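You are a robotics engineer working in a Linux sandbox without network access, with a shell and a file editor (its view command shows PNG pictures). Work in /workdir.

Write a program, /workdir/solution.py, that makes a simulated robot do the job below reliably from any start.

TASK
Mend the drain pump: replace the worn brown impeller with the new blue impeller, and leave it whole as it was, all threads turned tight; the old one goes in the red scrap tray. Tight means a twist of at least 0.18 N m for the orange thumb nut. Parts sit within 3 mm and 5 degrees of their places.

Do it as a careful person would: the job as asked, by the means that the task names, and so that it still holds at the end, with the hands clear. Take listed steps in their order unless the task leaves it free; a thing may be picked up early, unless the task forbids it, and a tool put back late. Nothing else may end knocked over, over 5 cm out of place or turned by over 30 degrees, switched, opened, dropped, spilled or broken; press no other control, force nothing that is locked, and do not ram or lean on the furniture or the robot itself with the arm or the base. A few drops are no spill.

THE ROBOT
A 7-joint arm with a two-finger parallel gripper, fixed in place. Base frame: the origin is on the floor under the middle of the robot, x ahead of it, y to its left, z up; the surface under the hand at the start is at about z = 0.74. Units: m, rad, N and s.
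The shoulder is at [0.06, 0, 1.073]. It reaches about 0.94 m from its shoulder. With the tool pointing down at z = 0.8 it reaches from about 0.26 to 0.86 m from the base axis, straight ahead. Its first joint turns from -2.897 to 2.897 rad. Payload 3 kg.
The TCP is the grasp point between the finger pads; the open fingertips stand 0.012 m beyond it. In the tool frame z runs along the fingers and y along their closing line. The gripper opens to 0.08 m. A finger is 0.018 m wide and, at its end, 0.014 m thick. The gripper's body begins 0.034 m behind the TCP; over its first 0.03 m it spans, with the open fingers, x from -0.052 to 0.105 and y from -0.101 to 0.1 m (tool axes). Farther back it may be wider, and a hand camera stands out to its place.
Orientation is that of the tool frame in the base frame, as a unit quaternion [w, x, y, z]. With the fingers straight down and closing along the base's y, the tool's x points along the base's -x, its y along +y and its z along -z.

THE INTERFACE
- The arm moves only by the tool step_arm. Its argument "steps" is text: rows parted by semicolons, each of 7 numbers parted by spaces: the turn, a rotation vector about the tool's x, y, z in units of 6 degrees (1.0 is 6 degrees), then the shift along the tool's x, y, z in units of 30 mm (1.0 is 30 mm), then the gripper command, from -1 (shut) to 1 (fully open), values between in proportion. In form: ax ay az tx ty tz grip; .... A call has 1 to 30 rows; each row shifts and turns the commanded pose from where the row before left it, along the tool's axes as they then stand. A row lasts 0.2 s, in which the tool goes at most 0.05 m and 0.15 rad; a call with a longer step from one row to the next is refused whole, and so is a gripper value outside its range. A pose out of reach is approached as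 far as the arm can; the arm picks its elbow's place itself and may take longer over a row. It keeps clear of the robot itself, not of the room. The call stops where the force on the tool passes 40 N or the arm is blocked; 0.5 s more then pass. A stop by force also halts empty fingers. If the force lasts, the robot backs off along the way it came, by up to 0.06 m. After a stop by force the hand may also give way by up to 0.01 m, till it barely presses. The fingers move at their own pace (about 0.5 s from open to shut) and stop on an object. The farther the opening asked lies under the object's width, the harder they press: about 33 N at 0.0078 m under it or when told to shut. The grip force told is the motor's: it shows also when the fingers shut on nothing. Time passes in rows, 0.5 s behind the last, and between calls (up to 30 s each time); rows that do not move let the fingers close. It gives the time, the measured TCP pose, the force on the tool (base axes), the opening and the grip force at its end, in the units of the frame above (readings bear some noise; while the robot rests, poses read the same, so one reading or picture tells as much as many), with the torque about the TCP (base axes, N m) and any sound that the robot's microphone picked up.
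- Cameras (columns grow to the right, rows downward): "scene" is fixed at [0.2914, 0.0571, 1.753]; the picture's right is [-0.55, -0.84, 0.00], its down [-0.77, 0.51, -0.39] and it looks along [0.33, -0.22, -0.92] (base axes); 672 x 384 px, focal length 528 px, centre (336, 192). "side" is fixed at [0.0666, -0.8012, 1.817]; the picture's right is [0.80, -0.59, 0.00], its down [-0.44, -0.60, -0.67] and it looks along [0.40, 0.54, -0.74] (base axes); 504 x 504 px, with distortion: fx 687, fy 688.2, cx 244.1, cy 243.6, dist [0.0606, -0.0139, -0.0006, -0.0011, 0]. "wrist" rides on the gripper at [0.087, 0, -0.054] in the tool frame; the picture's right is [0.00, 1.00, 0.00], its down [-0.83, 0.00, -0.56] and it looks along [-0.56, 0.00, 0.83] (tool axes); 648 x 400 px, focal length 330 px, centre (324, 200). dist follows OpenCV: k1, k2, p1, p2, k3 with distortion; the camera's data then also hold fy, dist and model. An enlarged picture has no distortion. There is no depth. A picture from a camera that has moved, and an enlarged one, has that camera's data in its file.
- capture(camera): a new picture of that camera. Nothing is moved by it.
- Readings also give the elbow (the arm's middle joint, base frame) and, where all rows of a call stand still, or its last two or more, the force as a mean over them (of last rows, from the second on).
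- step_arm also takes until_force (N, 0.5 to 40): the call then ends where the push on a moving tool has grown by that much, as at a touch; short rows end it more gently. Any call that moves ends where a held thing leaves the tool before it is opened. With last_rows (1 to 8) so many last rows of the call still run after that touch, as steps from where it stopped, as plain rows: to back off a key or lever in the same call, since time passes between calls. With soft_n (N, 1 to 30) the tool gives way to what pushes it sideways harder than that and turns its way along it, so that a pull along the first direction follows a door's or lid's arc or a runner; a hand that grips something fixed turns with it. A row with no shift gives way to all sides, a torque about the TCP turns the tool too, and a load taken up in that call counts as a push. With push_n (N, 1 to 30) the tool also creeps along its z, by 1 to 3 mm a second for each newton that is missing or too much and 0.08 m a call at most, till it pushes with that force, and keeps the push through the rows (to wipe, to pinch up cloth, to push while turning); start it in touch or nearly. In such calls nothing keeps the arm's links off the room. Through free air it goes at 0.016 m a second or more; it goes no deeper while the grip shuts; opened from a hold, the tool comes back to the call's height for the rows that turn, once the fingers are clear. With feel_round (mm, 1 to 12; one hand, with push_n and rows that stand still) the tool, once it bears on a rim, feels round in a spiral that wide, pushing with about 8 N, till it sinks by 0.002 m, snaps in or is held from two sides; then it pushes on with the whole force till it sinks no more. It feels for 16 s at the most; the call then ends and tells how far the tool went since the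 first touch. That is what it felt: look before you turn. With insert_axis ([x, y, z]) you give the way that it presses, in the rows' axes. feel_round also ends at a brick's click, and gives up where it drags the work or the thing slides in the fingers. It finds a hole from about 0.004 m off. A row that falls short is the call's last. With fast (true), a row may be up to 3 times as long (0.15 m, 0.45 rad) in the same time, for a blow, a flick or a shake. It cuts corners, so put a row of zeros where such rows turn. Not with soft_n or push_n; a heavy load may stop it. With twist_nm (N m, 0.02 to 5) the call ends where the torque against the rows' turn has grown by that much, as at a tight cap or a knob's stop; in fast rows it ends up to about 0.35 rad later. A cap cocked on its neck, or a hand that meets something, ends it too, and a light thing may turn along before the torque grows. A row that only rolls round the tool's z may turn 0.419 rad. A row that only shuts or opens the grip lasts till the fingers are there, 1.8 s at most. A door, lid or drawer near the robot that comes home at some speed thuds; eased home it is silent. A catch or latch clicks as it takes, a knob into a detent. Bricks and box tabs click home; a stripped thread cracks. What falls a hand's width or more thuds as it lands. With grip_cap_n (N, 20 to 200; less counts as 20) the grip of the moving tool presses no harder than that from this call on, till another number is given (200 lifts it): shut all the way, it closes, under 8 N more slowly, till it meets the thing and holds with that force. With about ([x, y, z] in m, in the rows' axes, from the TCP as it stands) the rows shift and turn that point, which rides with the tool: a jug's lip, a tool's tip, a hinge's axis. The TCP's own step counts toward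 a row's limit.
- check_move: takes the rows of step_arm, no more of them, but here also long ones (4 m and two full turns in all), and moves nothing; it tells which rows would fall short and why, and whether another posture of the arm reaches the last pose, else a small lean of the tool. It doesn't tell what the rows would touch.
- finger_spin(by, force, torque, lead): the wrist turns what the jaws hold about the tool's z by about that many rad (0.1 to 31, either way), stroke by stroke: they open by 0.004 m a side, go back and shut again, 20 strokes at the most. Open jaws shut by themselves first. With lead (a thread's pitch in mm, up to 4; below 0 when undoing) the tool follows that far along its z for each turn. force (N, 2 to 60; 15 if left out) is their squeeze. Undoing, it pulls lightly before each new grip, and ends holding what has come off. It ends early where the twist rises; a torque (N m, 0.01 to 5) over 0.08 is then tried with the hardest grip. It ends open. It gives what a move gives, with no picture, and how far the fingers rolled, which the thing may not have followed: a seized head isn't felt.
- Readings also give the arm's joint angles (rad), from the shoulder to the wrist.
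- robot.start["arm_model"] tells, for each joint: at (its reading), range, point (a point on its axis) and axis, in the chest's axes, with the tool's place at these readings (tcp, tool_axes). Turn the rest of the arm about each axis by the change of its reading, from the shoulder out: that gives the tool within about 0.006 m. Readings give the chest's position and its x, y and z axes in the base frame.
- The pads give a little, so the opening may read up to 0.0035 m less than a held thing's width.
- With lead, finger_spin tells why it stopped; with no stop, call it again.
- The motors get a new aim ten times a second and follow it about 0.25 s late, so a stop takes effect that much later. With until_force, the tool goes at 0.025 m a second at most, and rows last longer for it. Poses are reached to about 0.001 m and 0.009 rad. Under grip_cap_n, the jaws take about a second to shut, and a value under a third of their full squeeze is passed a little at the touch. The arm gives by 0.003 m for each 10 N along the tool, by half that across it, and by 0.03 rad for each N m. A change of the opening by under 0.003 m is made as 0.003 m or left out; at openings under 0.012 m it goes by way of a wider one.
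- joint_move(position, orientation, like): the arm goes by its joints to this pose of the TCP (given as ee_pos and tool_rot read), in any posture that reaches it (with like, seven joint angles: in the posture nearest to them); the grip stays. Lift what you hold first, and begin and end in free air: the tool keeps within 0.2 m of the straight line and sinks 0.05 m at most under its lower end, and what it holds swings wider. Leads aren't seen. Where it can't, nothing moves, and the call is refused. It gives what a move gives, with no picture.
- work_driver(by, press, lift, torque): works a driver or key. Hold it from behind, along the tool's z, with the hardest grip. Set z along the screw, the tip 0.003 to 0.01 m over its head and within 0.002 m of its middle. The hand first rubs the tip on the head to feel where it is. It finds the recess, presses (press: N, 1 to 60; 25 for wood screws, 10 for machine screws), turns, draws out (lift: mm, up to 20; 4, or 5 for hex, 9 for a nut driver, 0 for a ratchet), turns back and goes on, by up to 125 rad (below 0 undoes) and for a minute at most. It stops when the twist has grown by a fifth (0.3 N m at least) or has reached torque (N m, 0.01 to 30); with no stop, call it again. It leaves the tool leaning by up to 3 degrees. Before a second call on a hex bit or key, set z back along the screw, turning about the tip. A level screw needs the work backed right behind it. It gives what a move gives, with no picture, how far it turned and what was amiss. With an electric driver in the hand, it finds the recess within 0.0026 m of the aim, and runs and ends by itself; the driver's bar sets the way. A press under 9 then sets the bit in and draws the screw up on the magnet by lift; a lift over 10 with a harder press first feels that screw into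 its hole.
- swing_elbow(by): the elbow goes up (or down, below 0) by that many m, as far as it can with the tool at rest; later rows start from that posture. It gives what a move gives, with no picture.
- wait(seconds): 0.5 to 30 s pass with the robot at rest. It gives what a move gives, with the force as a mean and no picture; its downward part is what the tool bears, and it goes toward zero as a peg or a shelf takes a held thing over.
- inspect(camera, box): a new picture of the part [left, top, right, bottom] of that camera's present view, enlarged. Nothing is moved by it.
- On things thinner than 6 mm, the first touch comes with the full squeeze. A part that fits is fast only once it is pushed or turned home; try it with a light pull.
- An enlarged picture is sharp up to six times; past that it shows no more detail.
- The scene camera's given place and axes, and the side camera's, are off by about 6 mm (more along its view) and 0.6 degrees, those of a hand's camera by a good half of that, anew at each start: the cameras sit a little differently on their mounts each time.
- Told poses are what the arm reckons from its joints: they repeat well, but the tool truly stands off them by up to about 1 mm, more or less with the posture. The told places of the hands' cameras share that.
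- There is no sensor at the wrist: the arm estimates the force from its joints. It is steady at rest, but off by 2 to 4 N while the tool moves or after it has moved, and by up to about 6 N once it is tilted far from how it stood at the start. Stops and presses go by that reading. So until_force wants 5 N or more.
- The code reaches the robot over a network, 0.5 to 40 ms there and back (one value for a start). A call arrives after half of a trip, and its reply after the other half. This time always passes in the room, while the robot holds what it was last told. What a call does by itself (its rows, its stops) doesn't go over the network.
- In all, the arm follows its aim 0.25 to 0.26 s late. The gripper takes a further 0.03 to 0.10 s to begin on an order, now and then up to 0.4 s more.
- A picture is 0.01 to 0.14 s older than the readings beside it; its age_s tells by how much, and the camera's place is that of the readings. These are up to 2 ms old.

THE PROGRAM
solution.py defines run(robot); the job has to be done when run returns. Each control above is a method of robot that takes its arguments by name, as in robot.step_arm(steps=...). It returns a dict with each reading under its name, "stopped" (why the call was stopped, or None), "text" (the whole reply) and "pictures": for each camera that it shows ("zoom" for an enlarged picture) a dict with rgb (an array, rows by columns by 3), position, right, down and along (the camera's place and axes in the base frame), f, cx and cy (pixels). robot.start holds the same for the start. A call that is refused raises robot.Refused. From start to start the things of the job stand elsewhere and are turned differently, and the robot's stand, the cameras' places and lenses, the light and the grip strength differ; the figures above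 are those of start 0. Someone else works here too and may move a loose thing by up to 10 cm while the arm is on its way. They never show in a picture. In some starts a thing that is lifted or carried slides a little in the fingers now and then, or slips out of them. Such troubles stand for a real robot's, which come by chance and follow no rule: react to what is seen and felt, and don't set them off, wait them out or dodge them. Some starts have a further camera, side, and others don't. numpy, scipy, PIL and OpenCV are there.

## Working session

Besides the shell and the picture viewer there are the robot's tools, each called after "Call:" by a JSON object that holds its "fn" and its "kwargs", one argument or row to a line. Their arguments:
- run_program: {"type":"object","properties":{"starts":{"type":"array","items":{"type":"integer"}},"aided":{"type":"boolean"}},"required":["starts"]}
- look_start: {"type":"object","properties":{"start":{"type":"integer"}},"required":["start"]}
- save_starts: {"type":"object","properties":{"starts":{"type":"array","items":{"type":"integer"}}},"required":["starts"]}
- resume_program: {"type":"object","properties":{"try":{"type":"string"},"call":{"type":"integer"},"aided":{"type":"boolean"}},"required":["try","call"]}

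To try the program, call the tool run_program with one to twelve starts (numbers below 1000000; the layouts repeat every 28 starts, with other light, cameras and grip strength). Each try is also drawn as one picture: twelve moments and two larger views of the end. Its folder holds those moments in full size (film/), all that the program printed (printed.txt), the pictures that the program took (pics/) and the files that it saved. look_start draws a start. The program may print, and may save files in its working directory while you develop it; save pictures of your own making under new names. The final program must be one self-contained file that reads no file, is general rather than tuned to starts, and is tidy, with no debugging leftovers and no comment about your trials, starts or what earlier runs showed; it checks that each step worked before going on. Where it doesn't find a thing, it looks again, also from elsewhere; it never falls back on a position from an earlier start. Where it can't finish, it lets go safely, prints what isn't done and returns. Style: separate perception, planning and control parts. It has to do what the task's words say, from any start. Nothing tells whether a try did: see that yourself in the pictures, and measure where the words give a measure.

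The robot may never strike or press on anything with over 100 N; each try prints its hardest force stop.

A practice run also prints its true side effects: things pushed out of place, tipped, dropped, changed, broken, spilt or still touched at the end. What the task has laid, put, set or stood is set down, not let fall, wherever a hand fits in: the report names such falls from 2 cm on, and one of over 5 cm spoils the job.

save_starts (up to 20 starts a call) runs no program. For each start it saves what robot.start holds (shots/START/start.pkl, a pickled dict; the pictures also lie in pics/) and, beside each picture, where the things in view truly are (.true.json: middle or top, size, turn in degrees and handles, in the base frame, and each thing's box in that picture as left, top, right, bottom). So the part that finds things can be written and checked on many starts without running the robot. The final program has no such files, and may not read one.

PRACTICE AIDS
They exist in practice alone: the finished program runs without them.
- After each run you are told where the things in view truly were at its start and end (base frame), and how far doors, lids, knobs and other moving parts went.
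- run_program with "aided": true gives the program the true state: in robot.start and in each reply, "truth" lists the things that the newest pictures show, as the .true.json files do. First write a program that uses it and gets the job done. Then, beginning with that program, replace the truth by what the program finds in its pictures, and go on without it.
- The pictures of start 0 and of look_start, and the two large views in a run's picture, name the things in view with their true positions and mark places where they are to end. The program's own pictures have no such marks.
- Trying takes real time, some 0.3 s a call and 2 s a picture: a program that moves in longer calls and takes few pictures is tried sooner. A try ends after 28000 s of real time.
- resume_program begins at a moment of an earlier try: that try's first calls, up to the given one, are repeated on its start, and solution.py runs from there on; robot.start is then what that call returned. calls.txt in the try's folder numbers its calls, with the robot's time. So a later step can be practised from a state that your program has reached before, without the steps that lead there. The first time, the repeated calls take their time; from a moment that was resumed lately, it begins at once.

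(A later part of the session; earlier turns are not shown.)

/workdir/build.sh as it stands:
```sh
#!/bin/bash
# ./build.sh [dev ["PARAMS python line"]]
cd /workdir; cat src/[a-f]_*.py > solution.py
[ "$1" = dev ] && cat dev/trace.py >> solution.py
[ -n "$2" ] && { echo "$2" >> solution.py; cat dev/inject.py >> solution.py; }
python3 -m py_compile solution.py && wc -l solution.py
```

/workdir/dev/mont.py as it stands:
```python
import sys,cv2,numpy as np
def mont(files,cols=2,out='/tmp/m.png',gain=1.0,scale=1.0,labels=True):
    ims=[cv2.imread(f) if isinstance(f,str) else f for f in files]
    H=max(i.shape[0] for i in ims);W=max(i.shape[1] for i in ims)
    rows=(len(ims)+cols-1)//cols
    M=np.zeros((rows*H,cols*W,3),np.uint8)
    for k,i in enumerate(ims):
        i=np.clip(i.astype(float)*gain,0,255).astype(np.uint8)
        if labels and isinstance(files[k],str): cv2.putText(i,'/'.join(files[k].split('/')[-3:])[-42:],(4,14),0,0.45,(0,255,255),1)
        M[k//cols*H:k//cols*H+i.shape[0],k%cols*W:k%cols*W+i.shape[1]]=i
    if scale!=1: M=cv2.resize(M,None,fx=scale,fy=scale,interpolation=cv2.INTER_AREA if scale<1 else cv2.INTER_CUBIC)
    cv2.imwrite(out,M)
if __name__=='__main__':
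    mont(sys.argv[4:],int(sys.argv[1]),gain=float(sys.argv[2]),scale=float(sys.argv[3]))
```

```bash
cd /workdir && cat dev/trace.py && cat dev/vis.py && ls runs | tail -30 && ls dev
```

```text
# ---- development tracing (not part of the final program) ----
import pickle as _pk, time as _tm, traceback as _tb
_log = open('log.txt', 'w'); _S = dict(n=0, t=0.0, truth=[], views=[], depth=0, call=0)
def _p(*a):
    _log.write('%6.1f c%d ' % (_S['t'], _S['call']) + ' '.join(str(x) for x in a) + '\n'); _log.flush()
def _f(F):
    return '[%.1f %.1f %.1f y%.1f t%.1f]' % (*(origin(F) * 1000), np.degrees(bearing(F[:3, 0])), np.degrees(tilt_of(F)))
class _Robot:
    def __init__(s, r): s.r = r; s.start = r.start; s.Refused = r.Refused
    def __getattr__(s, name):
        def call(**k):
            out = getattr(s.r, name)(**k); _S['call'] += 1; _S['t'] = out.get('t', _S['t'])
            if _S['call'] == 1: _p('KEYS', list(out))
            if name in ('step_arm', 'swing_elbow', 'wait'):
                snd = [l for l in out['text'].split('\n') if 'heard' in l.lower() or 'short' in l]
                aside = np.cross(ray(heading(np.array(out['ee_pos']))), np.subtract(out['elbow'], SHOULDER))[2]
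                _p('    arm', k['steps'].count(';') + 1 if 'steps' in k else name, {a: b for a, b in k.items() if a != 'steps'} or '', out['ee_pos'], 'F', out['ft_force'], 'Mz', out['moment'][2], 'gap', out['finger_gap'], out['grip_force'], 'q7', out['joint angles'][6], 'el %.2f' % aside, 'STOP ' + out['stopped'][:70] if out['stopped'] else '', *snd)
            if k.get('feel_round'): _p('FEEL', out['stopped'], '|', out['text'][:400].replace('\n', ' / '))
            if out.get('truth'): _S['truth'] = out['truth']
            return out
        return call
_look = Eyes.look
def _look2(self, *a):
    v = _look(self, *a); v.n = _S['call']; w = _S['job'].work
    _S['views'].append(dict(n=v.n, told=v.told, frame=v.frame, f=v.focal, centre=v.centre, wood=v.wood, hand=self.arm.pose, gap=self.arm.gap, truth=_S['truth'], fits=[], pump=w.pump, tray=w.tray, items=[(i.part.name, i.seat, i.fitted, i.frame, i.grip if i is w.held else None, i.height) for i in w.items]))
    cv2.imwrite('v%d.jpg' % v.n, v.rgb[:, :, ::-1].astype(np.uint8), [cv2.IMWRITE_JPEG_QUALITY, 97, cv2.IMWRITE_JPEG_SAMPLING_FACTOR, cv2.IMWRITE_JPEG_SAMPLING_FACTOR_444])
    _p('   look', v.n, 'f%.0f' % v.focal); return v
Eyes.look = _look2
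def _wrapfit(name):
    g = globals()[name]
    def h(view, model, *a, **k):
        t = _tm.process_time(); r = g(view, model, *a, **k)
        if isinstance(r, np.ndarray): _p('   ', name, _f(r), '%.1fs' % (_tm.process_time() - t)); return r
        what = model.name if isinstance(model, Part) else len(model)
        _p('   ', name, what, 'none' if r is None else '%s e%.2f c%.2f' % (_f(r.frame), r.edges, r.colour), '%.1fs' % (_tm.process_time() - t))
        if r is not None and _S['views']: _S['views'][-1]['fits'].append((name, what, r.frame))
        return r
    globals()[name] = h
for _n in ('spot_pump', 'track', 'on_support', 'on_seat', 'in_any_pose'):
    if _n in globals(): _wrapfit(_n)
def _truth(item):
    key = {'thumb nut': 'nut', 'cover': 'cover', 'seal ring': 'seal', 'worn impeller': 'brown', 'new impeller': 'blue imp', 'pump': 'pump body'}[item]
    return [(t['centre'], t['yaw'], t['tilt']) for t in _S['truth'] if key in t['name'] and 'centre' in t]
def _wrapsee(name):
    g = globals()[name]
    def h(work, view, *a):
        before = a[0].frame if name == 'see_between_fingers' else None
        r = g(work, view, *a); item = a[0] if a else work.held
        if name == 'see_anywhere': pass
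        if name == 'see_load':
            G = item.grip; _p('   LOAD', item.name, r, np.round(apply(G, item.part.grip * UP) * 1000, 2), 'tilt', np.round(np.degrees(G[:2, 2]), 1), _truth(item.name) if item.part is not NUT else '')
        if name == 'see_pump': _p('   PUMP', r, _f(work.pump), _truth('pump'))
        if name == 'see_seated': _p('   SEAT', item.name, r, round(item.height * 1000, 2), _truth(item.name))
        if name == 'see_between_fingers':
            f = judge([view], item.part.solids, item.frame, work.surroundings(item)); _p('   BETWEEN', item.name, r, np.round((origin(item.frame) - origin(before)) * 1000, 2), 'e%.2f c%.2f' % (f.edges, f.colour))
        return r
    globals()[name] = h
for _n in ('see_load', 'see_pump', 'see_seated', 'see_between_fingers'): _wrapsee(_n)
def _wrapjob(name):
    g = getattr(Repair, name)
    def h(self, *a, **k):
        _S['job'] = self; w = self.work; item = next((x for x in a if isinstance(x, Item)), w.held)
        if name != 'locate' or not (item.fitted or item.frame is not None): _p('>', name, item.name if item else '')
        try: r = g(self, *a, **k)
        except Setback as e:
            if not hasattr(e, 'said'): e.said = 1; _p('!! SETBACK in', name, e, _truth(item.name) if item else '')
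            raise
        if name == 'holds_twist': _p('TWIST', r)
        if name == 'examine': _p('EXAMINE', item.name, r, _f(item.frame) if r else '', _truth(item.name))
        if name == 'survey':
            C = self.eyes.correction; _p('CAL', np.round(origin(C) * 1000, 2), np.round(np.degrees(rotvec_of(C[:3, :3])), 2), 'wood', np.round(self.eyes.wood, 2), 'pump', _f(w.pump), 'tray', None if w.tray is None else _f(w.tray), 'spare', None if w.spare.frame is None else _f(w.spare.frame))
            cv2.imwrite('bench.png', self.bench.bare.reshape(self.bench.shape)[::-1, ::-1].astype(np.uint8) * 255)
        return r
    setattr(Repair, name, h)
for _n in 'survey find_pump locate examine search_afield hold_straight find_tray reach_fitted reach_loose lift unscrew set_down park scrap insert fit screw_on nip_up tighten holds_twist check_scrap back_off withdraw'.split(): _wrapjob(_n)
_run = run
def run(robot):
    try: _run(_Robot(robot))
    except Exception:
        _p('!! CRASH', _tb.format_exc()); raise
    finally:
        _pk.dump(_S['views'], open('views.pkl', 'wb')); _p('END cpu %.0f' % _tm.process_time())

_clearest = Bench.clearest
def _clearest2(self, ways, opening, *a):
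    t = _tm.process_time(); h = _clearest(self, ways, opening, *a)
    _p('   PLAN', round(opening, 3), None if h is None else ('at', np.round(origin(h), 4), 'lean %.0f wrist %.1f cost %.0f' % (np.degrees(lean_angle(h)), wrist_turn(h), next(c for c, x in ways if x is h))), '%.1fs' % (_tm.process_time() - t)); return h
Bench.clearest = _clearest2
import pickle,json,glob,sys,time
sys.path.insert(0,'/workdir/dev')
for _f in sorted(glob.glob('/workdir/src/[a-f]_*.py')): exec(compile(open(_f).read(),_f,'exec'))
from mont import mont
np.set_printoptions(precision=2,suppress=True,linewidth=200)
def load(f,C=np.eye(4),wood=USUAL_WOOD):
    p=pickle.load(open('/workdir/runs/'+f+'.pkl','rb')); v=View(p,C,wood); v.pic=p
    if 'rot' in p:
        q=p['rot']; v.hand=pose(p['ee'],Rotation.from_quat([*q[1:],q[0]]).as_matrix()); v.fingers=moved(finger_solids(p['gap']),v.hand)
    return v
def tru(v,name): return sorted([t for t in v.pic['truth'] if name in t['name'] and 'centre' in t],key=lambda t:np.linalg.norm(np.array(t['centre'])-v.pic['ee']))
def draw(view,solids,blockers=(),k=1,gain=1.4,im=None,col=(0,255,0)):
    if im is None: im=cv2.resize(np.clip(view.rgb[:,:,::-1]*gain,0,255).astype(np.uint8),None,fx=k,fy=k,interpolation=cv2.INTER_CUBIC)
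    if solids:
        P,_=outline(view,solids,list(blockers),0.002)
        for u in (view.project(P)+0.5)*k-0.5: cv2.circle(im,(int(u[0]*16),int(u[1]*16)),12,col,-1,cv2.LINE_AA,4)
    return im
def items0(): return [new_item(RING),new_item(COVER)]+[new_item(NUT,a) for a in STUD_ANGLES]
def model_of(items): return PUMP_BODY+[s for i in items for s in i.solids(i.seat)]

_VC={}
def views_of(run):
    if run not in _VC: _VC[run]={d['n']:d for d in pickle.load(open('/workdir/runs/%s/views.pkl'%run,'rb'))}
    return _VC[run]
def V(run,n):
    d=views_of(run)[n]; rgb=cv2.imread('/workdir/runs/%s/v%d.jpg'%(run,n))[:,:,::-1]
    T=d['told']; pic=dict(right=T[:3,0],down=T[:3,1],along=T[:3,2],position=T[:3,3],f=d['f'],cx=d['centre'][0]+.5,cy=d['centre'][1]+.5,rgb=rgb)
    v=View(pic,inverse(T)@d['frame'],d['wood']); v.d=d; v.hand=d['hand']; v.gap=d['gap']; v.fingers=moved(finger_solids(d['gap']),d['hand']); v.n=n
    return v
def crop(v,point,half,k,layers=(),gain=1.5):
    im=draw(v,None,k=k,gain=gain)
    for solids,col in layers: draw(v,solids,k=k,im=im,col=col)
    u=(v.project(point)+0.5)*k
    return cv2.getRectSubPix(im,(int(2*half*k),int(2*half*k)),(float(u[0]),float(u[1])))
def sheet(ims,cols,path='/tmp/m.png'):
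    h=max(i.shape[0] for i in ims); w=max(i.shape[1] for i in ims); rows=(len(ims)+cols-1)//cols
    out=np.zeros((h*rows,w*cols,3),np.uint8)
    for j,i in enumerate(ims): out[j//cols*h:j//cols*h+i.shape[0],j%cols*w:j%cols*w+i.shape[1]]=i
    cv2.imwrite(path,out)
def label(im,t): cv2.putText(im,str(t),(4,16),0,0.5,(0,255,255),1,cv2.LINE_AA); return im

def work_of(d):
    w=Work(); w.pump=d['pump']; w.tray=d['tray']
    for it,(name,seat,fitted,frame,grip,height) in zip(w.items,d['items']):
        it.fitted,it.frame,it.grip,it.height=fitted,frame,grip,height
        if grip is not None: w.held=it
    return w
def fs(F): return '[%.1f %.1f %.1f y%.0f t%.1f]'%(*(origin(F)*1000),np.degrees(bearing(F[:3,0])),np.degrees(tilt_of(F)))
import re
def exviews(run,c):
    L=open(f'runs/{run}/log.txt').read().split('\n'); i=next(k for k,l in enumerate(L) if f'c{c} EXAMINE' in l); j=i
    while '> examine' not in L[j]: j-=1
    return [V(run,int(re.search(r'look (\d+)',x).group(1))) for x in L[j:i] if ' look ' in x]
020_start10
020_start11
020_start12
020_start15
020_start16
020_start17
020_start20
020_start22
020_start4
020_start5
020_start7
020_start8
021_start16
022_start16
022_start7
023_start16
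024_start12
025_start17
026_start32
026_start36
026_start38
026_start40
026_start43
026_start44
026_start45
026_start48
026_start50
026_start52
026_start54
026_start55
base.py
caltest.py
dims.pkl
dims.py
edit.py
exam.py
geo0.py
inject.py
mkresume.py
mont.py
regrip.py
seats.py
t1.py
t2.py
t3.py
t4.py
t5.py
t6.py
t7.py
t8.py
trace.py
turns.py
twist.py
vis.py
vis0.py
wc.pkl
```

```bash
cd /workdir && grep -n -E '!!|EXAMINE|PLAN|LOAD|STEP' runs/026_start55/log.txt | sed -n 1,200p | cut -c1-220 | tail -90
```

```text
136: 218.3 c115    LOAD thumb nut True [-0.13  0.54  0.16] tilt [-0.1 -0.1] 
137: 218.3 c115    PLAN 0.033 ('at', array([0.1408, 0.5246, 0.7584]), 'lean 0 wrist -0.5 cost 0') 0.1s
141: 221.7 c118    LOAD thumb nut True [-0.69  0.37  3.71] tilt [-0.3 -0.1] 
234: 376.6 c195    LOAD thumb nut True [ 0.02  0.34 -0.23] tilt [-0.2  0. ] 
235: 376.6 c195    PLAN 0.033 ('at', array([0.2131, 0.5247, 0.758 ]), 'lean 0 wrist -0.3 cost 0') 0.1s
239: 379.6 c198    LOAD thumb nut True [ 0.05  0.5  -0.35] tilt [-0.1  0.1] 
340: 547.7 c283    LOAD thumb nut True [0.15 0.54 0.1 ] tilt [0.2 0.2] 
341: 547.7 c283    PLAN 0.033 ('at', array([0.0707, 0.5498, 0.7583]), 'lean 0 wrist -0.6 cost 0') 0.1s
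345: 551.0 c286    LOAD thumb nut True [0.1 0.5 0.4] tilt [0.  0.1] 
380: 578.6 c310    LOAD cover True [-0.39  0.56  0.03] tilt [-0.1  0.2] [([0.171, 0.713, 0.908], 15.0, 0)]
381: 578.6 c310    PLAN 0.045 ('at', array([0.3357, 0.5292, 0.7664]), 'lean 0 wrist -0.5 cost 0') 0.1s
385: 581.3 c313    LOAD cover True [-0.53  0.57  0.02] tilt [-0.2  0.2] [([0.339, 0.543, 0.908], -11.0, 0)]
420: 608.2 c337    LOAD seal ring True [0.47 0.42 1.31] tilt [ 0.1 -0.1] [([0.174, 0.7, 0.901], 15.0, 0)]
421: 608.2 c337    PLAN 0.07 ('at', array([0.0126, 0.6152, 0.7621]), 'lean 0 wrist 0.2 cost 0') 0.1s
425: 610.9 c340    LOAD seal ring True [0.61 0.52 2.5 ] tilt [ 0.4 -0.2] [([0.013, 0.615, 0.899], 55.0, 1)]
466: 641.7 c369    LOAD worn impeller True [-0.1   0.25  0.85] tilt [0.1 1. ] [([0.355, 0.692, 0.957], -23.0, 2)]
467: 641.7 c369    PLAN 0.026 ('at', array([0.3416, 0.7099, 0.7816]), 'lean 3 wrist -1.3 cost 2') 0.2s
472: 645.2 c373    LOAD worn impeller True [-0.05  0.71  1.04] tilt [0.1 0.9] [([0.341, 0.709, 0.896], -50.0, 3)]
484: 653.4 c379    PLAN 0.03 ('at', array([-0.2188,  0.654 ,  0.7775]), 'lean 0 wrist -2.2 cost 0') 0.1s
490: 658.8 c383    PLAN 0.03 ('at', array([-0.2114,  0.6559,  0.7775]), 'lean 0 wrist -2.4 cost 0') 0.1s
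508: 672.8 c397    LOAD new impeller True [-0.36  0.38  0.03] tilt [-0.3  0.7] [([-0.212, 0.656, 0.898], 150.0, 0)]
512: 677.7 c400    LOAD new impeller True [-0.38  0.67 -0.09] tilt [-0.3  0.8] [([0.176, 0.701, 0.896], -135.0, 1)]
517: 679.2 c402    LOAD new impeller True [-0.42  0.59 -0.18] tilt [-0.4  0.8] [([0.174, 0.701, 0.849], -134.0, 0)]
536: 689.0 c410    PLAN 0.074 ('at', array([0.0134, 0.6145, 0.7605]), 'lean 0 wrist 0.2 cost 0') 0.1s
541: 692.1 c413    PLAN 0.074 ('at', array([0.0135, 0.6148, 0.7605]), 'lean 0 wrist 0.4 cost 0') 0.1s
561: 709.4 c429    LOAD seal ring True [-0.17  0.3   0.62] tilt [ 0.3 -0.2] [([0.014, 0.615, 0.902], 56.0, 0)]
564: 711.7 c431 !! SETBACK in insert the load slipped out of the fingers [([0.092, 0.665, 0.754], -78.0, 166)]
584: 729.1 c445 EXAMINE seal ring True [93.5 665.7 743.4 y-1.1 t14.9] [([0.092, 0.665, 0.754], -78.0, 166)]
588: 729.1 c445    PLAN 0.074 ('at', array([0.0861, 0.6608, 0.7656]), 'lean 27 wrist -1.8 cost 175') 0.3s
597: 745.0 c450    PLAN 0.074 ('at', array([0.0864, 0.6613, 0.7656]), 'lean 27 wrist -1.9 cost 175') 0.3s
608: 758.0 c458 !! SETBACK in reach_loose the seal ring is not between the fingers [([0.092, 0.665, 0.754], -78.0, 166)]
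629: 775.3 c473 EXAMINE seal ring True [93.7 664.6 740.5 y-1.5 t7.8] [([0.092, 0.665, 0.754], -78.0, 166)]
633: 775.3 c473    PLAN 0.074 ('at', array([0.0873, 0.6626, 0.7632]), 'lean 24 wrist -2.4 cost 183') 0.3s
643: 792.0 c479    PLAN 0.074 ('at', array([0.0866, 0.6628, 0.7632]), 'lean 25 wrist -2.3 cost 184') 0.3s
654: 804.3 c487 !! SETBACK in reach_loose the seal ring is not between the fingers [([0.092, 0.665, 0.754], -78.0, 166)]
675: 821.3 c502 EXAMINE seal ring True [93.6 665.2 741.4 y-2.0 t10.4] [([0.092, 0.665, 0.754], -78.0, 166)]
679: 821.3 c502    PLAN 0.074 ('at', array([0.0862, 0.6595, 0.7669]), 'lean 27 wrist -2.0 cost 220') 0.3s
689: 837.1 c508    PLAN 0.074 ('at', array([0.082 , 0.6636, 0.7653]), 'lean 37 wrist 0.7 cost 248') 0.3s
700: 853.7 c516 !! SETBACK in reach_loose the seal ring is not between the fingers [([0.092, 0.665, 0.754], -78.0, 166)]
721: 875.0 c531 EXAMINE seal ring True [93.5 664.2 740.6 y0.1 t4.4] [([0.092, 0.665, 0.754], -78.0, 166)]
725: 875.0 c531    PLAN 0.074 ('at', array([0.084 , 0.6627, 0.7614]), 'lean 40 wrist 1.0 cost 226') 0.4s
734: 887.1 c536    PLAN 0.074 ('at', array([0.0829, 0.6623, 0.764 ]), 'lean 40 wrist 1.1 cost 261') 0.4s
754: 909.4 c552    LOAD seal ring True [5.49 0.34 9.44] tilt [33.3 -0.1] [([0.097, 0.666, 0.908], -89.0, 164)]
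758: 909.4 c553    LOAD seal ring True [5.29 0.4  9.57] tilt [32.8  0. ] [([0.097, 0.666, 0.908], -89.0, 164)]
759: 909.4 c553    PLAN 0.07 ('at', array([0.0193, 0.6217, 0.7658]), 'lean 34 wrist -1.5 cost 12') 0.1s
764: 917.9 c557    LOAD seal ring True [10.48  0.02 12.46] tilt [34.3 -0.2] [([0.01, 0.611, 0.967], 125.0, 171)]
765: 917.9 c557 !! SETBACK in set_down the place for the seal ring is taken [([0.01, 0.611, 0.967], 125.0, 171)]
771: 917.9 c558    LOAD seal ring True [10.52 -0.24 12.49] tilt [34.4 -0.3] [([0.01, 0.611, 0.967], 125.0, 171)]
775: 917.9 c559    LOAD seal ring True [10.61 -0.43 12.43] tilt [34.6 -0.3] [([0.01, 0.611, 0.967], 125.0, 171)]
776: 917.9 c559    PLAN 0.07 ('at', array([0.1723, 0.4594, 0.7661]), 'lean 34 wrist -0.4 cost 12') 0.1s
780: 921.8 c562    LOAD seal ring True [10.59 -0.23 12.48] tilt [34.6  0.3] [([0.175, 0.446, 0.966], 175.0, 170)]
781: 921.8 c562 !! SETBACK in set_down the place for the seal ring is taken [([0.175, 0.446, 0.966], 175.0, 170)]
787: 921.8 c563    LOAD seal ring True [10.7  -0.13 12.14] tilt [34.8  0.6] [([0.175, 0.446, 0.966], 175.0, 170)]
791: 921.8 c564    LOAD seal ring True [ 1.084e+01 -1.000e-02  1.200e+01] tilt [35.1  0.9] [([0.175, 0.446, 0.966], 175.0, 170)]
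792: 921.8 c564    PLAN 0.07 ('at', array([0.0097, 0.4771, 0.7641]), 'lean 37 wrist 0.5 cost 13') 0.1s
796: 926.6 c567    LOAD seal ring True [10.79 -0.15 11.69] tilt [35.1  1.4] [([0.025, 0.474, 0.967], -115.0, 168)]
797: 926.6 c567 !! SETBACK in set_down the place for the seal ring is taken [([0.025, 0.474, 0.967], -115.0, 168)]
803: 926.6 c568    LOAD seal ring True [10.77 -0.17 11.44] tilt [35.   1.8] [([0.025, 0.474, 0.967], -115.0, 168)]
807: 926.6 c569    LOAD seal ring True [10.71 -0.02 11.94] tilt [35.   2.4] [([0.025, 0.474, 0.967], -115.0, 168)]
808: 926.6 c569    PLAN 0.07 ('at', array([0.2926, 0.416 , 0.7647]), 'lean 37 wrist -0.8 cost 13') 0.1s
812: 932.9 c572    LOAD seal ring True [10.77 -0.09 12.43] tilt [35.1  2.7] [([0.285, 0.404, 0.967], 135.0, 168)]
813: 932.9 c572 !! SETBACK in set_down the place for the seal ring is taken [([0.285, 0.404, 0.967], 135.0, 168)]
819: 932.9 c573    LOAD seal ring True [10.8  -0.22 12.53] tilt [35.2  2.9] [([0.285, 0.404, 0.967], 135.0, 168)]
823: 932.9 c574    LOAD seal ring True [10.82 -0.16 12.56] tilt [35.2  3.3] [([0.285, 0.404, 0.967], 135.0, 168)]
824: 932.9 c574    PLAN 0.07 ('at', array([0.4862, 0.5653, 0.7655]), 'lean 37 wrist -1.9 cost 16') 0.1s
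828: 937.9 c577    LOAD seal ring True [10.8  -0.17 12.38] tilt [35.2  3.6] [([0.473, 0.568, 0.968], 65.0, 168)]
829: 937.9 c577 !! SETBACK in set_down the place for the seal ring is taken [([0.473, 0.568, 0.968], 65.0, 168)]
835: 937.9 c578    LOAD seal ring True [10.82 -0.25 12.25] tilt [35.2  3.9] [([0.472, 0.568, 0.968], 65.0, 168)]
839: 937.9 c579    LOAD seal ring True [10.82 -0.16 12.36] tilt [35.3  4.2] [([0.472, 0.568, 0.968], 65.0, 168)]
840: 937.9 c579    PLAN 0.07 ('at', array([0.4089, 0.4301, 0.7657]), 'lean 37 wrist 0.1 cost 23') 0.1s
844: 944.2 c582    LOAD seal ring True [10.73  0.3  12.49] tilt [35.   4.6] [([0.411, 0.416, 0.966], 175.0, 168)]
845: 944.2 c582 !! SETBACK in set_down the place for the seal ring is taken [([0.411, 0.416, 0.966], 175.0, 168)]
851: 944.2 c583    LOAD seal ring True [10.67  0.49 12.54] tilt [34.9  4.8] [([0.411, 0.416, 0.966], 175.0, 168)]
852: 944.2 c583    PLAN 0.07 ('at', array([0.0776, 0.4194, 0.7661]), 'lean 37 wrist 0.1 cost 27') 0.1s
856: 949.1 c586 !! SETBACK in set_down the load slipped out of the fingers [([0.228, 0.483, 0.747], -165.0, 180)]
876: 967.1 c600 EXAMINE seal ring True [227.3 482.7 755.9 y102.8 t179.4] [([0.228, 0.483, 0.747], -165.0, 180)]
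878: 967.1 c600    PLAN 0.074 ('at', array([0.2298, 0.4876, 0.7577]), 'lean 24 wrist 2.2 cost 1285') 0.2s
884: 976.5 c604    PLAN 0.074 ('at', array([0.2296, 0.4759, 0.7609]), 'lean 24 wrist -0.2 cost 1321') 0.3s
903: 999.1 c619 !! SETBACK in lift the load slipped out of the fingers [([0.228, 0.486, 0.747], -164.0, 180)]
924:1018.4 c634 EXAMINE seal ring True [226.7 485.2 756.2 y102.8 t179.6] [([0.228, 0.486, 0.747], -164.0, 180)]
926:1018.4 c634    PLAN 0.074 ('at', array([0.2262, 0.4811, 0.7585]), 'lean 18 wrist -0.6 cost 1344') 0.3s
932:1032.0 c638    PLAN 0.074 ('at', array([0.2269, 0.4808, 0.7585]), 'lean 18 wrist -0.6 cost 1344') 0.3s
954:1051.0 c655    LOAD seal ring True [ 2.25  0.82 22.08] tilt [18.3  0.3] [([0.228, 0.488, 0.905], -169.0, 180)]
955:1051.0 c655    PLAN 0.07 ('at', array([0.0858, 0.4143, 0.7764]), 'lean 57 wrist 0.1 cost 727') 0.1s
960:1056.9 c659    LOAD seal ring True [ 2.24  0.6  21.72] tilt [18.2 -0.1] [([0.091, 0.409, 0.965], -126.0, 105)]
985:1087.1 c680 EXAMINE seal ring True [112.9 389.6 756.0 y102.8 t179.7] [([0.114, 0.39, 0.747], -115.0, 180)]
```

```bash
cd /workdir && grep -n '!!' runs/026_start45/log.txt | cut -c1-200; L=$(grep -n '!!' runs/026_start45/log.txt | head -1 | cut -d: -f1); sed -n "$((L-85)),$((L+22))p" runs/026_start45/log.txt | cut -c1-200
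```

```text
130: 217.8 c111 !! SETBACK in unscrew the nut is not between the fingers [([0.567, -0.058, 0.846], -162.0, 0), ([0.483, -0.092, 0.84], -38.0, 0), ([0.555, -0.147, 0.84], -38.0, 0)]
164: 251.2 c133 !! SETBACK in unscrew the nut is not between the fingers [([0.566, -0.055, 0.846], -159.0, 0), ([0.485, -0.093, 0.84], -35.0, 0), ([0.559, -0.145, 0.84], -35.0, 0)]
204: 296.3 c161 !! SETBACK in unscrew the nut is not between the fingers [([0.567, -0.05, 0.846], -155.0, 0), ([0.488, -0.095, 0.84], -30.0, 0), ([0.566, -0.141, 0.84], -30.0, 0)]
222: 304.7 c170 !! SETBACK in reach_fitted the pump was not where it had been [([0.567, -0.05, 0.846], -155.0, 0), ([0.488, -0.095, 0.84], -30.0, 0), ([0.566, -0.141, 0.84], -30.0, 0)]
295: 372.7 c218 !! SETBACK in reach_fitted the pump was not where it had been [([0.457, -0.251, 0.748], 170.0, 0), ([0.493, -0.097, 0.84], -26.0, 0), ([0.574, -0.136, 0.84], -26.0, 0)]
  73.0 c40     arm 1  [0.4536, -0.0858, 1.0792] F [1.2, -0.9, -0.9] Mz 0.1 gap 0.08 0.0 q7 1.25 el 0.09 
  73.0 c41    look 41 f330
  73.0 c41 CAL [-1.47 -4.02  2.54] [ 0.22 -0.65  0.37] wood [ 0.13 -0.26  4.87] pump [532.4 -102.5 740.0 y-40.9 t0.0] tray [578.6 -382.0 744.0 y110.6 t0.0] spare [579.3 182.1 742.0 y-13.7 t0.0]
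  73.0 c41 > park thumb nut
  73.0 c41 > unscrew thumb nut
  73.0 c41 > reach_fitted thumb nut
  74.0 c42     arm swing_elbow {'by': 0.3} [0.4538, -0.0854, 1.0793] F [-0.4, 0.1, 0.4] Mz 0.04 gap 0.08 0.0 q7 1.326 el 0.06 
  78.3 c43     arm 19  [0.5662, -0.063, 1.079] F [-1.4, 0.6, -1.1] Mz 0.06 gap 0.08 0.0 q7 -1.004 el 0.01 
  79.8 c44     arm 5  [0.567, -0.0629, 0.916] F [1.0, -1.1, 0.5] Mz 0.12 gap 0.08 0.1 q7 -0.949 el -0.01 
  80.5 c45     arm 1  [0.5658, -0.0631, 0.9146] F [-0.1, -0.5, -0.5] Mz 0.18 gap 0.08 0.0 q7 -0.962 el -0.01 
  80.5 c46    look 46 f436
  80.5 c46     track 38 [532.2 -102.3 740.0 y-40.9 t0.0] e0.91 c0.94 0.2s
  80.5 c46    PUMP True [532.2 -102.4 740.0 y-40.9 t0.0] [([0.532, -0.102, 0.79], -41.0, 0)]
  80.5 c46     on_seat thumb nut [566.2 -63.0 832.0 y-40.9 t0.3] e0.94 c0.92 0.1s
  80.5 c46    SEAT thumb nut True -0.44 [([0.566, -0.063, 0.84], -41.0, 0), ([0.481, -0.093, 0.84], -41.0, 0), ([0.549, -0.151, 0.84], -41.0, 0)]
  82.1 c47     arm 1  [0.5658, -0.0632, 0.9146] F [-0.2, -0.5, -0.5] Mz 0.18 gap 0.0324 0.1 q7 -0.962 el -0.01 
  83.0 c48     arm 2  [0.5661, -0.0632, 0.8776] F [-0.9, -0.5, 0.4] Mz 0.11 gap 0.0324 0.0 q7 -0.941 el -0.01 
  83.7 c49     arm 1 {'until_force': 8} [0.567, -0.0633, 0.8787] F [-1.0, -1.2, 0.5] Mz 0.05 gap 0.0324 0.0 q7 -0.942 el -0.01 
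  85.8 c50     arm 8 {'until_force': 8} [0.5663, -0.0624, 0.8491] F [-0.5, -0.2, 0.2] Mz 0.24 gap 0.0324 0.0 q7 -0.925 el -0.01 
  85.8 c51    look 51 f330
  85.8 c51    BETWEEN thumb nut True [-0.14  0.54  0.  ] e0.98 c0.83
  87.0 c52     arm 3  [0.5655, -0.0624, 0.851] F [1.5, 0.4, 0.0] Mz 0.09 gap 0.0324 0.0 q7 -0.932 el -0.01 
  88.1 c53     arm 3  [0.5666, -0.0624, 0.8496] F [-0.7, 0.4, -0.6] Mz 0.12 gap 0.0324 0.1 q7 -0.925 el -0.01 
  89.2 c54     arm 3  [0.5655, -0.0625, 0.8504] F [-1.6, -2.1, -1.8] Mz 0.11 gap 0.0324 0.0 q7 -0.92 el -0.01 
  90.3 c55     arm 3  [0.5666, -0.0627, 0.8492] F [0.4, 0.4, 0.6] Mz 0.12 gap 0.0324 0.1 q7 -0.929 el -0.01 
  92.7 c56     arm 6 {'grip_cap_n': 200} [0.5667, -0.063, 0.8494] F [0.3, -0.9, 0.1] Mz 0.0 gap 0.024 40.0 q7 0.056 el 0.00 
  94.5 c57     arm 6  [0.5663, -0.0626, 0.8497] F [-0.4, 0.7, -0.1] Mz 0.04 gap 0.024 40.3 q7 -1.881 el -0.03 
  97.6 c58     arm 9 {'grip_cap_n': 200} [0.5664, -0.0628, 0.8506] F [0.0, -0.2, 0.0] Mz -0.02 gap 0.025 40.0 q7 0.061 el -0.00 
  99.3 c59     arm 6  [0.5666, -0.0629, 0.8509] F [-0.8, -0.7, -1.2] Mz 0.11 gap 0.025 40.0 q7 -1.901 el -0.03 
 102.2 c60     arm 9 {'grip_cap_n': 200} [0.5666, -0.0627, 0.8509] F [0.4, -0.6, 0.1] Mz 0.07 gap 0.0245 23.2 q7 0.066 el 0.00 
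 103.9 c61     arm 6  [0.5665, -0.0628, 0.8513] F [0.9, -0.6, 2.0] Mz -0.02 gap 0.0244 22.4 q7 -1.906 el -0.03 
 106.6 c62     arm 9 {'grip_cap_n': 200} [0.5665, -0.0629, 0.8515] F [0.8, -1.1, 0.4] Mz -0.09 gap 0.0243 22.5 q7 0.059 el 0.00 
 108.3 c63     arm 6  [0.5666, -0.063, 0.8518] F [-1.6, -1.0, 1.4] Mz 0.15 gap 0.0243 22.4 q7 -1.904 el -0.03 
 111.9 c64     arm 9 {'grip_cap_n': 200} [0.5666, -0.0629, 0.8519] F [-1.1, -0.1, 0.3] Mz 0.18 gap 0.0252 24.0 q7 0.059 el 0.00 
 113.6 c65     arm 6  [0.5664, -0.0628, 0.8522] F [-1.5, -1.6, 0.8] Mz 0.08 gap 0.0252 24.7 q7 -1.894 el -0.03 
 116.6 c66     arm 9 {'grip_cap_n': 200} [0.5661, -0.0626, 0.853] F [0.7, 0.5, 1.2] Mz 0.08 gap 0.0245 23.0 q7 0.07 el -0.00 
 118.3 c67     arm 6  [0.5665, -0.0629, 0.8533] F [1.0, -0.5, 0.0] Mz 0.03 gap 0.0244 22.2 q7 -1.895 el -0.03 
 121.5 c68     arm 9 {'grip_cap_n': 200} [0.5665, -0.0624, 0.8535] F [-1.0, 1.4, 0.2] Mz 0.06 gap 0.0241 23.6 q7 0.066 el -0.00 
 123.2 c69     arm 6  [0.5666, -0.0626, 0.8539] F [0.2, -2.2, 0.8] Mz 0.02 gap 0.024 22.6 q7 -1.904 el -0.03 
 126.6 c70     arm 9 {'grip_cap_n': 200} [0.5665, -0.0626, 0.8541] F [-0.7, -0.2, 0.5] Mz 0.06 gap 0.0252 23.7 q7 0.058 el 0.00 
 128.3 c71     arm 6  [0.5666, -0.0628, 0.8544] F [0.0, -0.2, -0.5] Mz 0.01 gap 0.0252 24.3 q7 -1.911 el -0.03 
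 131.2 c72     arm 9 {'grip_cap_n': 200} [0.5662, -0.0626, 0.8546] F [1.3, -0.4, 1.4] Mz 0.0 gap 0.0248 23.4 q7 0.068 el 0.00 
 132.9 c73     arm 6  [0.5667, -0.0631, 0.855] F [-0.4, -1.6, -0.5] Mz 0.02 gap 0.0248 22.9 q7 -1.901 el -0.03 
 135.6 c74     arm 9 {'grip_cap_n': 200} [0.5666, -0.0626, 0.8551] F [-1.4, 0.8, 1.1] Mz -0.04 gap 0.0239 19.7 q7 0.077 el -0.00 
 137.3 c75     arm 6  [0.5666, -0.0624, 0.8555] F [-0.3, 0.0, -0.1] Mz 0.05 gap 0.0236 18.9 q7 -1.901 el -0.03 
 140.9 c76     arm 9 {'grip_cap_n': 200} [0.5667, -0.0629, 0.8557] F [-0.6, 1.0, -0.3] Mz 0.07 gap 0.0251 23.9 q7 0.056 el -0.00 
 142.6 c77     arm 6  [0.5665, -0.0627, 0.856] F [0.6, 0.4, 1.0] Mz 0.16 gap 0.0251 23.7 q7 -1.913 el -0.03 
 146.2 c78     arm 9 {'grip_cap_n': 200} [0.5665, -0.0628, 0.856] F [-1.6, -0.2, -0.4] Mz 0.03 gap 0.0249 24.1 q7 0.068 el 0.00 
 148.2 c79     arm 6  [0.5666, -0.0628, 0.8564] F [0.2, -2.8, 0.4] Mz 0.09 gap 0.0249 24.4 q7 -1.918 el -0.03 
 151.3 c80     arm 9 {'grip_cap_n': 200} [0.5662, -0.0627, 0.8565] F [0.3, -0.7, 0.6] Mz 0.01 gap 0.0236 20.3 q7 0.063 el 0.00 
 153.2 c81     arm 6  [0.5667, -0.0631, 0.8568] F [-0.2, -0.5, -0.3] Mz -0.06 gap 0.0236 19.8 q7 -1.918 el -0.03 
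 156.4 c82     arm 9 {'grip_cap_n': 200} [0.5662, -0.0626, 0.8571] F [1.6, -1.0, 1.4] Mz 0.06 gap 0.025 23.6 q7 0.051 el 0.00 
 158.1 c83     arm 6  [0.5667, -0.063, 0.8577] F [-0.4, -1.8, 1.3] Mz 0.14 gap 0.025 23.9 q7 -1.911 el -0.03 
 161.5 c84     arm 9 {'grip_cap_n': 200} [0.5667, -0.0626, 0.858] F [0.5, 0.6, 1.2] Mz 0.07 gap 0.025 24.4 q7 0.061 el -0.00 
 163.2 c85     arm 6  [0.5666, -0.0628, 0.8584] F [-0.6, -2.1, 0.9] Mz 0.09 gap 0.0249 23.9 q7 -1.915 el -0.03 
 166.3 c86     arm 9 {'grip_cap_n': 200} [0.5662, -0.0628, 0.8583] F [0.1, 0.9, 0.5] Mz 0.06 gap 0.0236 19.9 q7 0.075 el 0.00 
 168.1 c87     arm 6  [0.5668, -0.0633, 0.8587] F [-0.1, -5.8, 0.1] Mz -0.02 gap 0.0236 19.9 q7 -1.916 el -0.03 
 171.2 c88     arm 9 {'grip_cap_n': 200} [0.5664, -0.0628, 0.8594] F [-0.3, -1.0, -0.6] Mz 0.09 gap 0.0248 23.8 q7 0.063 el 0.00 
 172.9 c89     arm 6  [0.5669, -0.0631, 0.8597] F [-1.9, -1.0, 0.3] Mz 0.11 gap 0.0248 23.9 q7 -1.918 el -0.03 
 176.0 c90     arm 9 {'grip_cap_n': 200} [0.5663, -0.0628, 0.8597] F [-0.4, 0.8, -0.3] Mz 0.05 gap 0.0248 24.1 q7 0.056 el 0.00 
 177.8 c91     arm 6  [0.5668, -0.0632, 0.8601] F [0.1, -0.4, -0.5] Mz 0.1 gap 0.0248 23.3 q7 -1.939 el -0.02 
 180.7 c92     arm 9 {'grip_cap_n': 200} [0.5667, -0.0628, 0.8606] F [0.3, -0.1, 0.8] Mz 0.16 gap 0.0234 20.1 q7 0.052 el 0.00 
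 182.4 c93     arm 6  [0.5669, -0.0628, 0.8608] F [-0.1, -0.4, -0.3] Mz 0.05 gap 0.0234 18.9 q7 -1.915 el -0.03 
 185.5 c94     arm 9 {'grip_cap_n': 200} [0.5668, -0.063, 0.8604] F [0.1, -1.2, -1.0] Mz 0.02 gap 0.0248 23.0 q7 0.075 el -0.00 
 187.2 c95     arm 6  [0.5666, -0.0624, 0.8617] F [-0.8, 0.3, 0.9] Mz -0.05 gap 0.0248 23.3 q7 -1.918 el -0.03 
 188.7 c96     arm 4  [0.5667, -0.0623, 0.8614] F [-0.6, 0.1, -0.5] Mz 0.0 gap 0.0327 0.0 q7 -0.911 el -0.01 
 188.7 c97    look 97 f330
 188.7 c97     on_seat thumb nut [566.6 -62.2 838.3 y-40.9 t0.5] e0.97 c0.92 0.1s
 188.7 c97    SEAT thumb nut True 5.9 [([0.566, -0.062, 0.846], -152.0, 0), ([0.482, -0.092, 0.84], -41.0, 0), ([0.55, -0.151, 0.84], -41.0, 0)]
 189.6 c98     arm 1  [0.5666, -0.0629, 0.8563] F [-0.4, -1.1, 0.7] Mz 0.05 gap 0.0327 0.1 q7 -0.932 el -0.01 
 190.7 c99     arm 3  [0.5667, -0.0619, 0.856] F [0.5, -1.5, 0.1] Mz 0.09 gap 0.0327 0.0 q7 -0.927 el -0.01 
 192.8 c100     arm 6 {'grip_cap_n': 200} [0.5663, -0.0624, 0.8558] F [-3.1, -0.4, 1.2] Mz 0.08 gap 0.0236 18.3 q7 0.056 el 0.00 
 195.1 c101     arm 6  [0.5673, -0.0615, 0.857] F [4.3, -0.5, 0.1] Mz 0.06 gap 0.0252 23.8 q7 -1.916 el -0.03 
 198.5 c102     arm 9 {'grip_cap_n': 200} [0.5671, -0.0602, 0.857] F [4.2, 3.5, 0.3] Mz 0.06 gap 0.0236 18.7 q7 0.063 el 0.00 
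 200.8 c103     arm 6  [0.5676, -0.0623, 0.857] F [6.1, 1.0, -0.1] Mz -0.03 gap 0.0252 23.7 q7 -1.92 el -0.03 
 204.5 c104     arm 9 {'grip_cap_n': 200} [0.5673, -0.06, 0.8564] F [4.2, 5.0, -1.0] Mz 0.08 gap 0.0236 19.4 q7 0.063 el 0.00 
 206.2 c105     arm 6  [0.5675, -0.0617, 0.8567] F [4.4, -0.7, 0.3] Mz -0.12 gap 0.0252 28.5 q7 -1.916 el -0.03 
 209.3 c106     arm 9 {'grip_cap_n': 200} [0.5678, -0.0595, 0.8564] F [2.9, 3.6, 0.0] Mz 0.14 gap 0.0236 18.9 q7 0.056 el 0.00 
 211.0 c107     arm 6  [0.5676, -0.0621, 0.8563] F [4.2, 0.6, 0.8] Mz -0.15 gap 0.0252 28.1 q7 -1.923 el -0.03 
 214.6 c108     arm 9 {'grip_cap_n': 200} [0.5678, -0.0595, 0.8566] F [2.3, 4.4, 0.5] Mz 0.05 gap 0.0236 18.7 q7 0.058 el 0.00 
 216.3 c109     arm 6  [0.568, -0.0621, 0.8569] F [3.4, -0.7, 1.9] Mz -0.06 gap 0.0253 25.8 q7 -1.922 el -0.02 
 217.8 c110     arm 4  [0.567, -0.0623, 0.857] F [1.2, -1.0, 0.4] Mz 0.15 gap 0.0332 0.0 q7 -0.946 el -0.01 
 217.8 c111    look 111 f330
 217.8 c111     on_seat thumb nut [567.1 -62.3 832.1 y-40.9 t0.1] e0.50 c0.58 0.1s
 217.8 c111    SEAT thumb nut False 5.9 [([0.567, -0.058, 0.846], -162.0, 0), ([0.483, -0.092, 0.84], -38.0, 0), ([0.555, -0.147, 0.84], -38.0, 0)]
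 217.8 c111 !! SETBACK in unscrew the nut is not between the fingers [([0.567, -0.058, 0.846], -162.0, 0), ([0.483, -0.092, 0.84], -38.0, 0), ([0.555, -0.147, 0.84], -38.0, 0)]
 217.8 c111 > back_off 
 218.6 c112     arm 1  [0.5666, -0.0625, 0.8567] F [0.8, -0.4, 0.2] Mz 0.11 gap 0.0332 0.1 q7 -0.953 el -0.01 
 219.5 c113     arm 2  [0.566, -0.0621, 0.9149] F [0.1, -1.0, 1.5] Mz 0.08 gap 0.0332 0.1 q7 -0.976 el -0.01 
 219.5 c113 > park thumb nut
 219.5 c113 > unscrew thumb nut
 219.5 c113 > reach_fitted thumb nut
 220.2 c114     arm 1  [0.5672, -0.0619, 0.9149] F [0.5, -0.3, -0.2] Mz 0.12 gap 0.0332 0.0 q7 -0.953 el -0.01 
 220.9 c115     arm 1  [0.5672, -0.062, 0.9149] F [0.5, -0.3, -0.1] Mz 0.12 gap 0.0332 0.0 q7 -0.955 el -0.01 
 220.9 c116    look 116 f438
 220.9 c116     track 38 [534.6 -99.0 740.0 y-37.7 t0.0] e0.92 c0.94 0.2s
 220.9 c116    PUMP True [534.6 -99.0 740.0 y-37.7 t0.0] [([0.535, -0.099, 0.79], -38.0, 0)]
 220.9 c116     on_seat thumb nut [566.4 -57.8 838.0 y-37.7 t0.4] e0.92 c0.92 0.1s
 220.9 c116    SEAT thumb nut True 5.56 [([0.567, -0.058, 0.846], -162.0, 0), ([0.483, -0.092, 0.84], -38.0, 0), ([0.555, -0.147, 0.84], -38.0, 0)]
 222.1 c117     arm 1  [0.5672, -0.062, 0.9149] F [0.4, -0.3, -0.1] Mz 0.11 gap 0.0332 0.0 q7 -0.955 el -0.01 
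 223.0 c118     arm 2  [0.5665, -0.0579, 0.8841] F [0.4, -1.3, 2.1] Mz 0.17 gap 0.0332 0.0 q7 -0.932 el -0.01 
 223.7 c119     arm 1 {'until_force': 8} [0.566, -0.058, 0.8838] F [0.0, -1.0, 1.9] Mz 0.16 gap 0.0332 0.2 q7 -0.934 el -0.01 
 225.6 c120     arm 7 {'until_force': 8} [0.5662, -0.0577, 0.8554] F [0.2, 0.8, -1.0] Mz 0.1 gap 0.0332 0.2 q7 -0.929 el -0.01 
 225.6 c121    look 121 f330
 225.6 c121    BETWEEN thumb nut True [-0.2  -0.18 -0.01] e0.97 c0.89
 228.0 c122     arm 6 {'grip_cap_n': 200} [0.5662, -0.058, 0.8555] F [0.8, -0.4, 1.6] Mz 0.14 gap 0.0242 20.2 q7 0.061 el 0.00 
 229.7 c123     arm 6  [0.5667, -0.0568, 0.8562] F [0.1, 1.1, 2.3] Mz -0.18 gap 0.0254 24.8 q7 -1.916 el -0.03 
 233.0 c124     arm 9 {'grip_cap_n': 200} [0.5665, -0.0568, 0.8562] F [0.9, 1.9, 0.3] Mz 0.06 gap 0.0242 23.6 q7 0.054 el 0.00 
```

```bash
cd /workdir; cat dev/turns.py; cat dev/mkresume.py; cat dev/inject.py
```

```text
import sys,numpy as np,re
for run in sys.argv[1:]:
    L=open('runs/%s/log.txt'%run).read().split('\n'); on=False; q=None; held=False; N=[]; out=[]
    for l in L:
        if '> screw_on' in l: on=True
        if ' arm ' in l:
            qq=float(re.search(r'q7 (\S+)',l)[1]); g=float(re.search(r'gap \S+ (\S+)',l)[1]); pos=np.array(eval(re.search(r'(\[[^\]]*\]) F',l)[1]))
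            n=next((n for n in N if np.hypot(*(n['p']-pos[:2]))<.012),None)
            if n and held and g>5 and 'grip_cap' not in l: n['est']+=np.degrees(qq-q)*1.1; 
            if n and 'torque grew' in l: n['ev']+='s'
            q=qq; held=g>5
        if 'TWIST' in l and n: n['ev']+=l.split()[-1][0]
        if 'SEAT thumb' in l and on and '[(' in l:
            T=eval(l[l.index('[('):])
            for t in T:
                n=next((n for n in N if np.hypot(*(n['p']-t[0][:2]))<.012),None)
                if n is None and np.hypot(*(np.array(t[0][:2])-pos[:2]))<.01 and t[0][2]>.835: n=dict(p=np.array(t[0][:2]),y=t[1],est=0,tot=0,ev='',log=[]); N.append(n)
                if n and t[0][2]>.835:
                    d=-(t[1]-n['y']); d+=360*round((n['est']-20*bool(n['ev'])-d)/360); n['tot']+=d; n['y']=t[1]; n['est']=0
                    if abs(d)>3 or n['ev']: n['log'].append('%d%s'%(n['tot'],n['ev'])); n['ev']=''
    print(run,' | '.join(' '.join(n['log']) for n in N))
"""python3 dev/mkresume.py RUN CALL 'python lines using job, w'  -> solution.py that goes on from that state"""
exec(open('/workdir/dev/vis.py').read())
import base64,subprocess
run,call,body=sys.argv[1],int(sys.argv[2]),sys.argv[3]
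vs=views_of(run); d=vs[min(n for n in vs if n>=call)]
st=pickle.load(open('shots/%d/start.pkl'%(int(run.split('start')[1])%28),'rb'))
L=lambda x: x.tolist() if isinstance(x,np.ndarray) else x
state=dict(pump=L(d['pump']),tray=L(d['tray']),items=[[L(x) for x in i] for i in d['items']],corr=L(inverse(d['told'])@d['frame']),wood=L(d['wood']),model=st['arm_model'])
subprocess.run(['./build.sh','dev'])
open('solution.py','a').write('''
_ST=%r
def _go(robot):
    A=lambda x: None if x is None else np.array(x)
    robot.start={**robot.start,**robot.capture(camera='wrist'),'arm_model':_ST['model']}
    job=Repair(robot); w=job.work; _S['job']=job; job.arm.detour=[]; job.arm.asked=max(job.arm.gap,0.02)
    w.pump,w.tray=A(_ST['pump']),A(_ST['tray']); job.eyes.correction,job.eyes.wood=A(_ST['corr']),A(_ST['wood'])
    for it,(name,seat,fitted,frame,grip,height) in zip(w.items,_ST['items']):
        it.fitted,it.frame,it.height=fitted,A(frame),height
        if not fitted and frame is None: it.near=origin(job.arm.pose)
    job.map_table()
    %s
    job.withdraw()
_run=_go
'''%(state,body.replace('\n','\n    ')))

# ---- practice only: made-up slips over the pump and aiming errors ----
_I = dict(rng=None, at=None, left=3)
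_lift = Repair.lift
def _lift2(self, item):
    rng = _I['rng']; _I['at'] = None; was = item.fitted
    _lift(self, item)
    chance = {'thumb nut': DROP_NUT, 'cover': DROP_COVER, 'seal ring': DROP_RING}.get(item.name, DROP_IMP)
    if _I['left'] and not getattr(item, 'dropped', 0) and rng.random() < chance:
        _I['at'] = (was, origin(self.work.seat(item)), rng.uniform(0.005, 0.09), item)
Repair.lift = _lift2
_step = Arm.step
def _step2(self, rows, **o):
    if self.loaded and _I['at'] and not o:
        away, seat, d, item = _I['at']; P = self.pose
        for i, row in enumerate(rows):
            Q = P @ pose(row[3:6] * 0.03, turn(row[:3] * np.radians(6)))
            a, b = flat_distance(origin(P), seat), flat_distance(origin(Q), seat); P = Q
            if item is _S['job'].work.held and P[2, 3] > 0.9 and abs(a - b) > 0.004 and (a <= d + 0.02 < b if away else a > d + 0.04 >= b):
                _I['at'] = None; _I['left'] -= 1; item.dropped = 1; _p('!! INJECT drop', item.name, 'away' if away else 'towards', round(d, 3))
                rows = [r.copy() for r in rows[:i + 3]]
                for r in rows[i:]: r[6] = min(1, 2 * (item.part.width + 0.02) / 0.08 - 1)
                last = self.row(); rows += [np.r_[last[:6], rows[-1][6]], last, last]
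                break
    return _step(self, rows, **o)
Arm.step = _step2
_aim = Repair.aim
def _aim2(self, item, yaw, height):
    h = _aim(self, item, yaw, height); rng = _I['rng']
    if height < item.part.entry + 0.005 and rng.random() < AIM_ERROR:
        e = rng.uniform(0.0012, 0.0025) * ray(rng.uniform(0, 6.28)); _p('!! INJECT aim', item.name, np.round(e * 1000, 1)); _I['err'] = e; return shifted(h, e)
    return h
Repair.aim = _aim2
_lower = Arm.lower
def _lower2(self, hand, *a, **k):
    e = _I.pop('err', None); return _lower(self, hand if e is None else shifted(hand, e), *a, **k)
Arm.lower = _lower2
_check = Repair.check_scrap
def _check2(self, item):
    if RECHECK and not _I.get('done'):
        _I['done'] = 1
        for nut in self.work.nuts[:2]:
            yaw = self.reach_nut(nut); _p('RECHECK'); self.holds_twist(yaw); self.arm.send(self.arm.roll_back(yaw)); self.arm.rise()
    _check(self, item)
Repair.check_scrap = _check2
_run2 = run
def run(robot):
    _I['rng'] = np.random.default_rng(int(abs(robot.start['pictures']['scene']['position'][0]) * 1e7) + SEED); _run2(robot)
```

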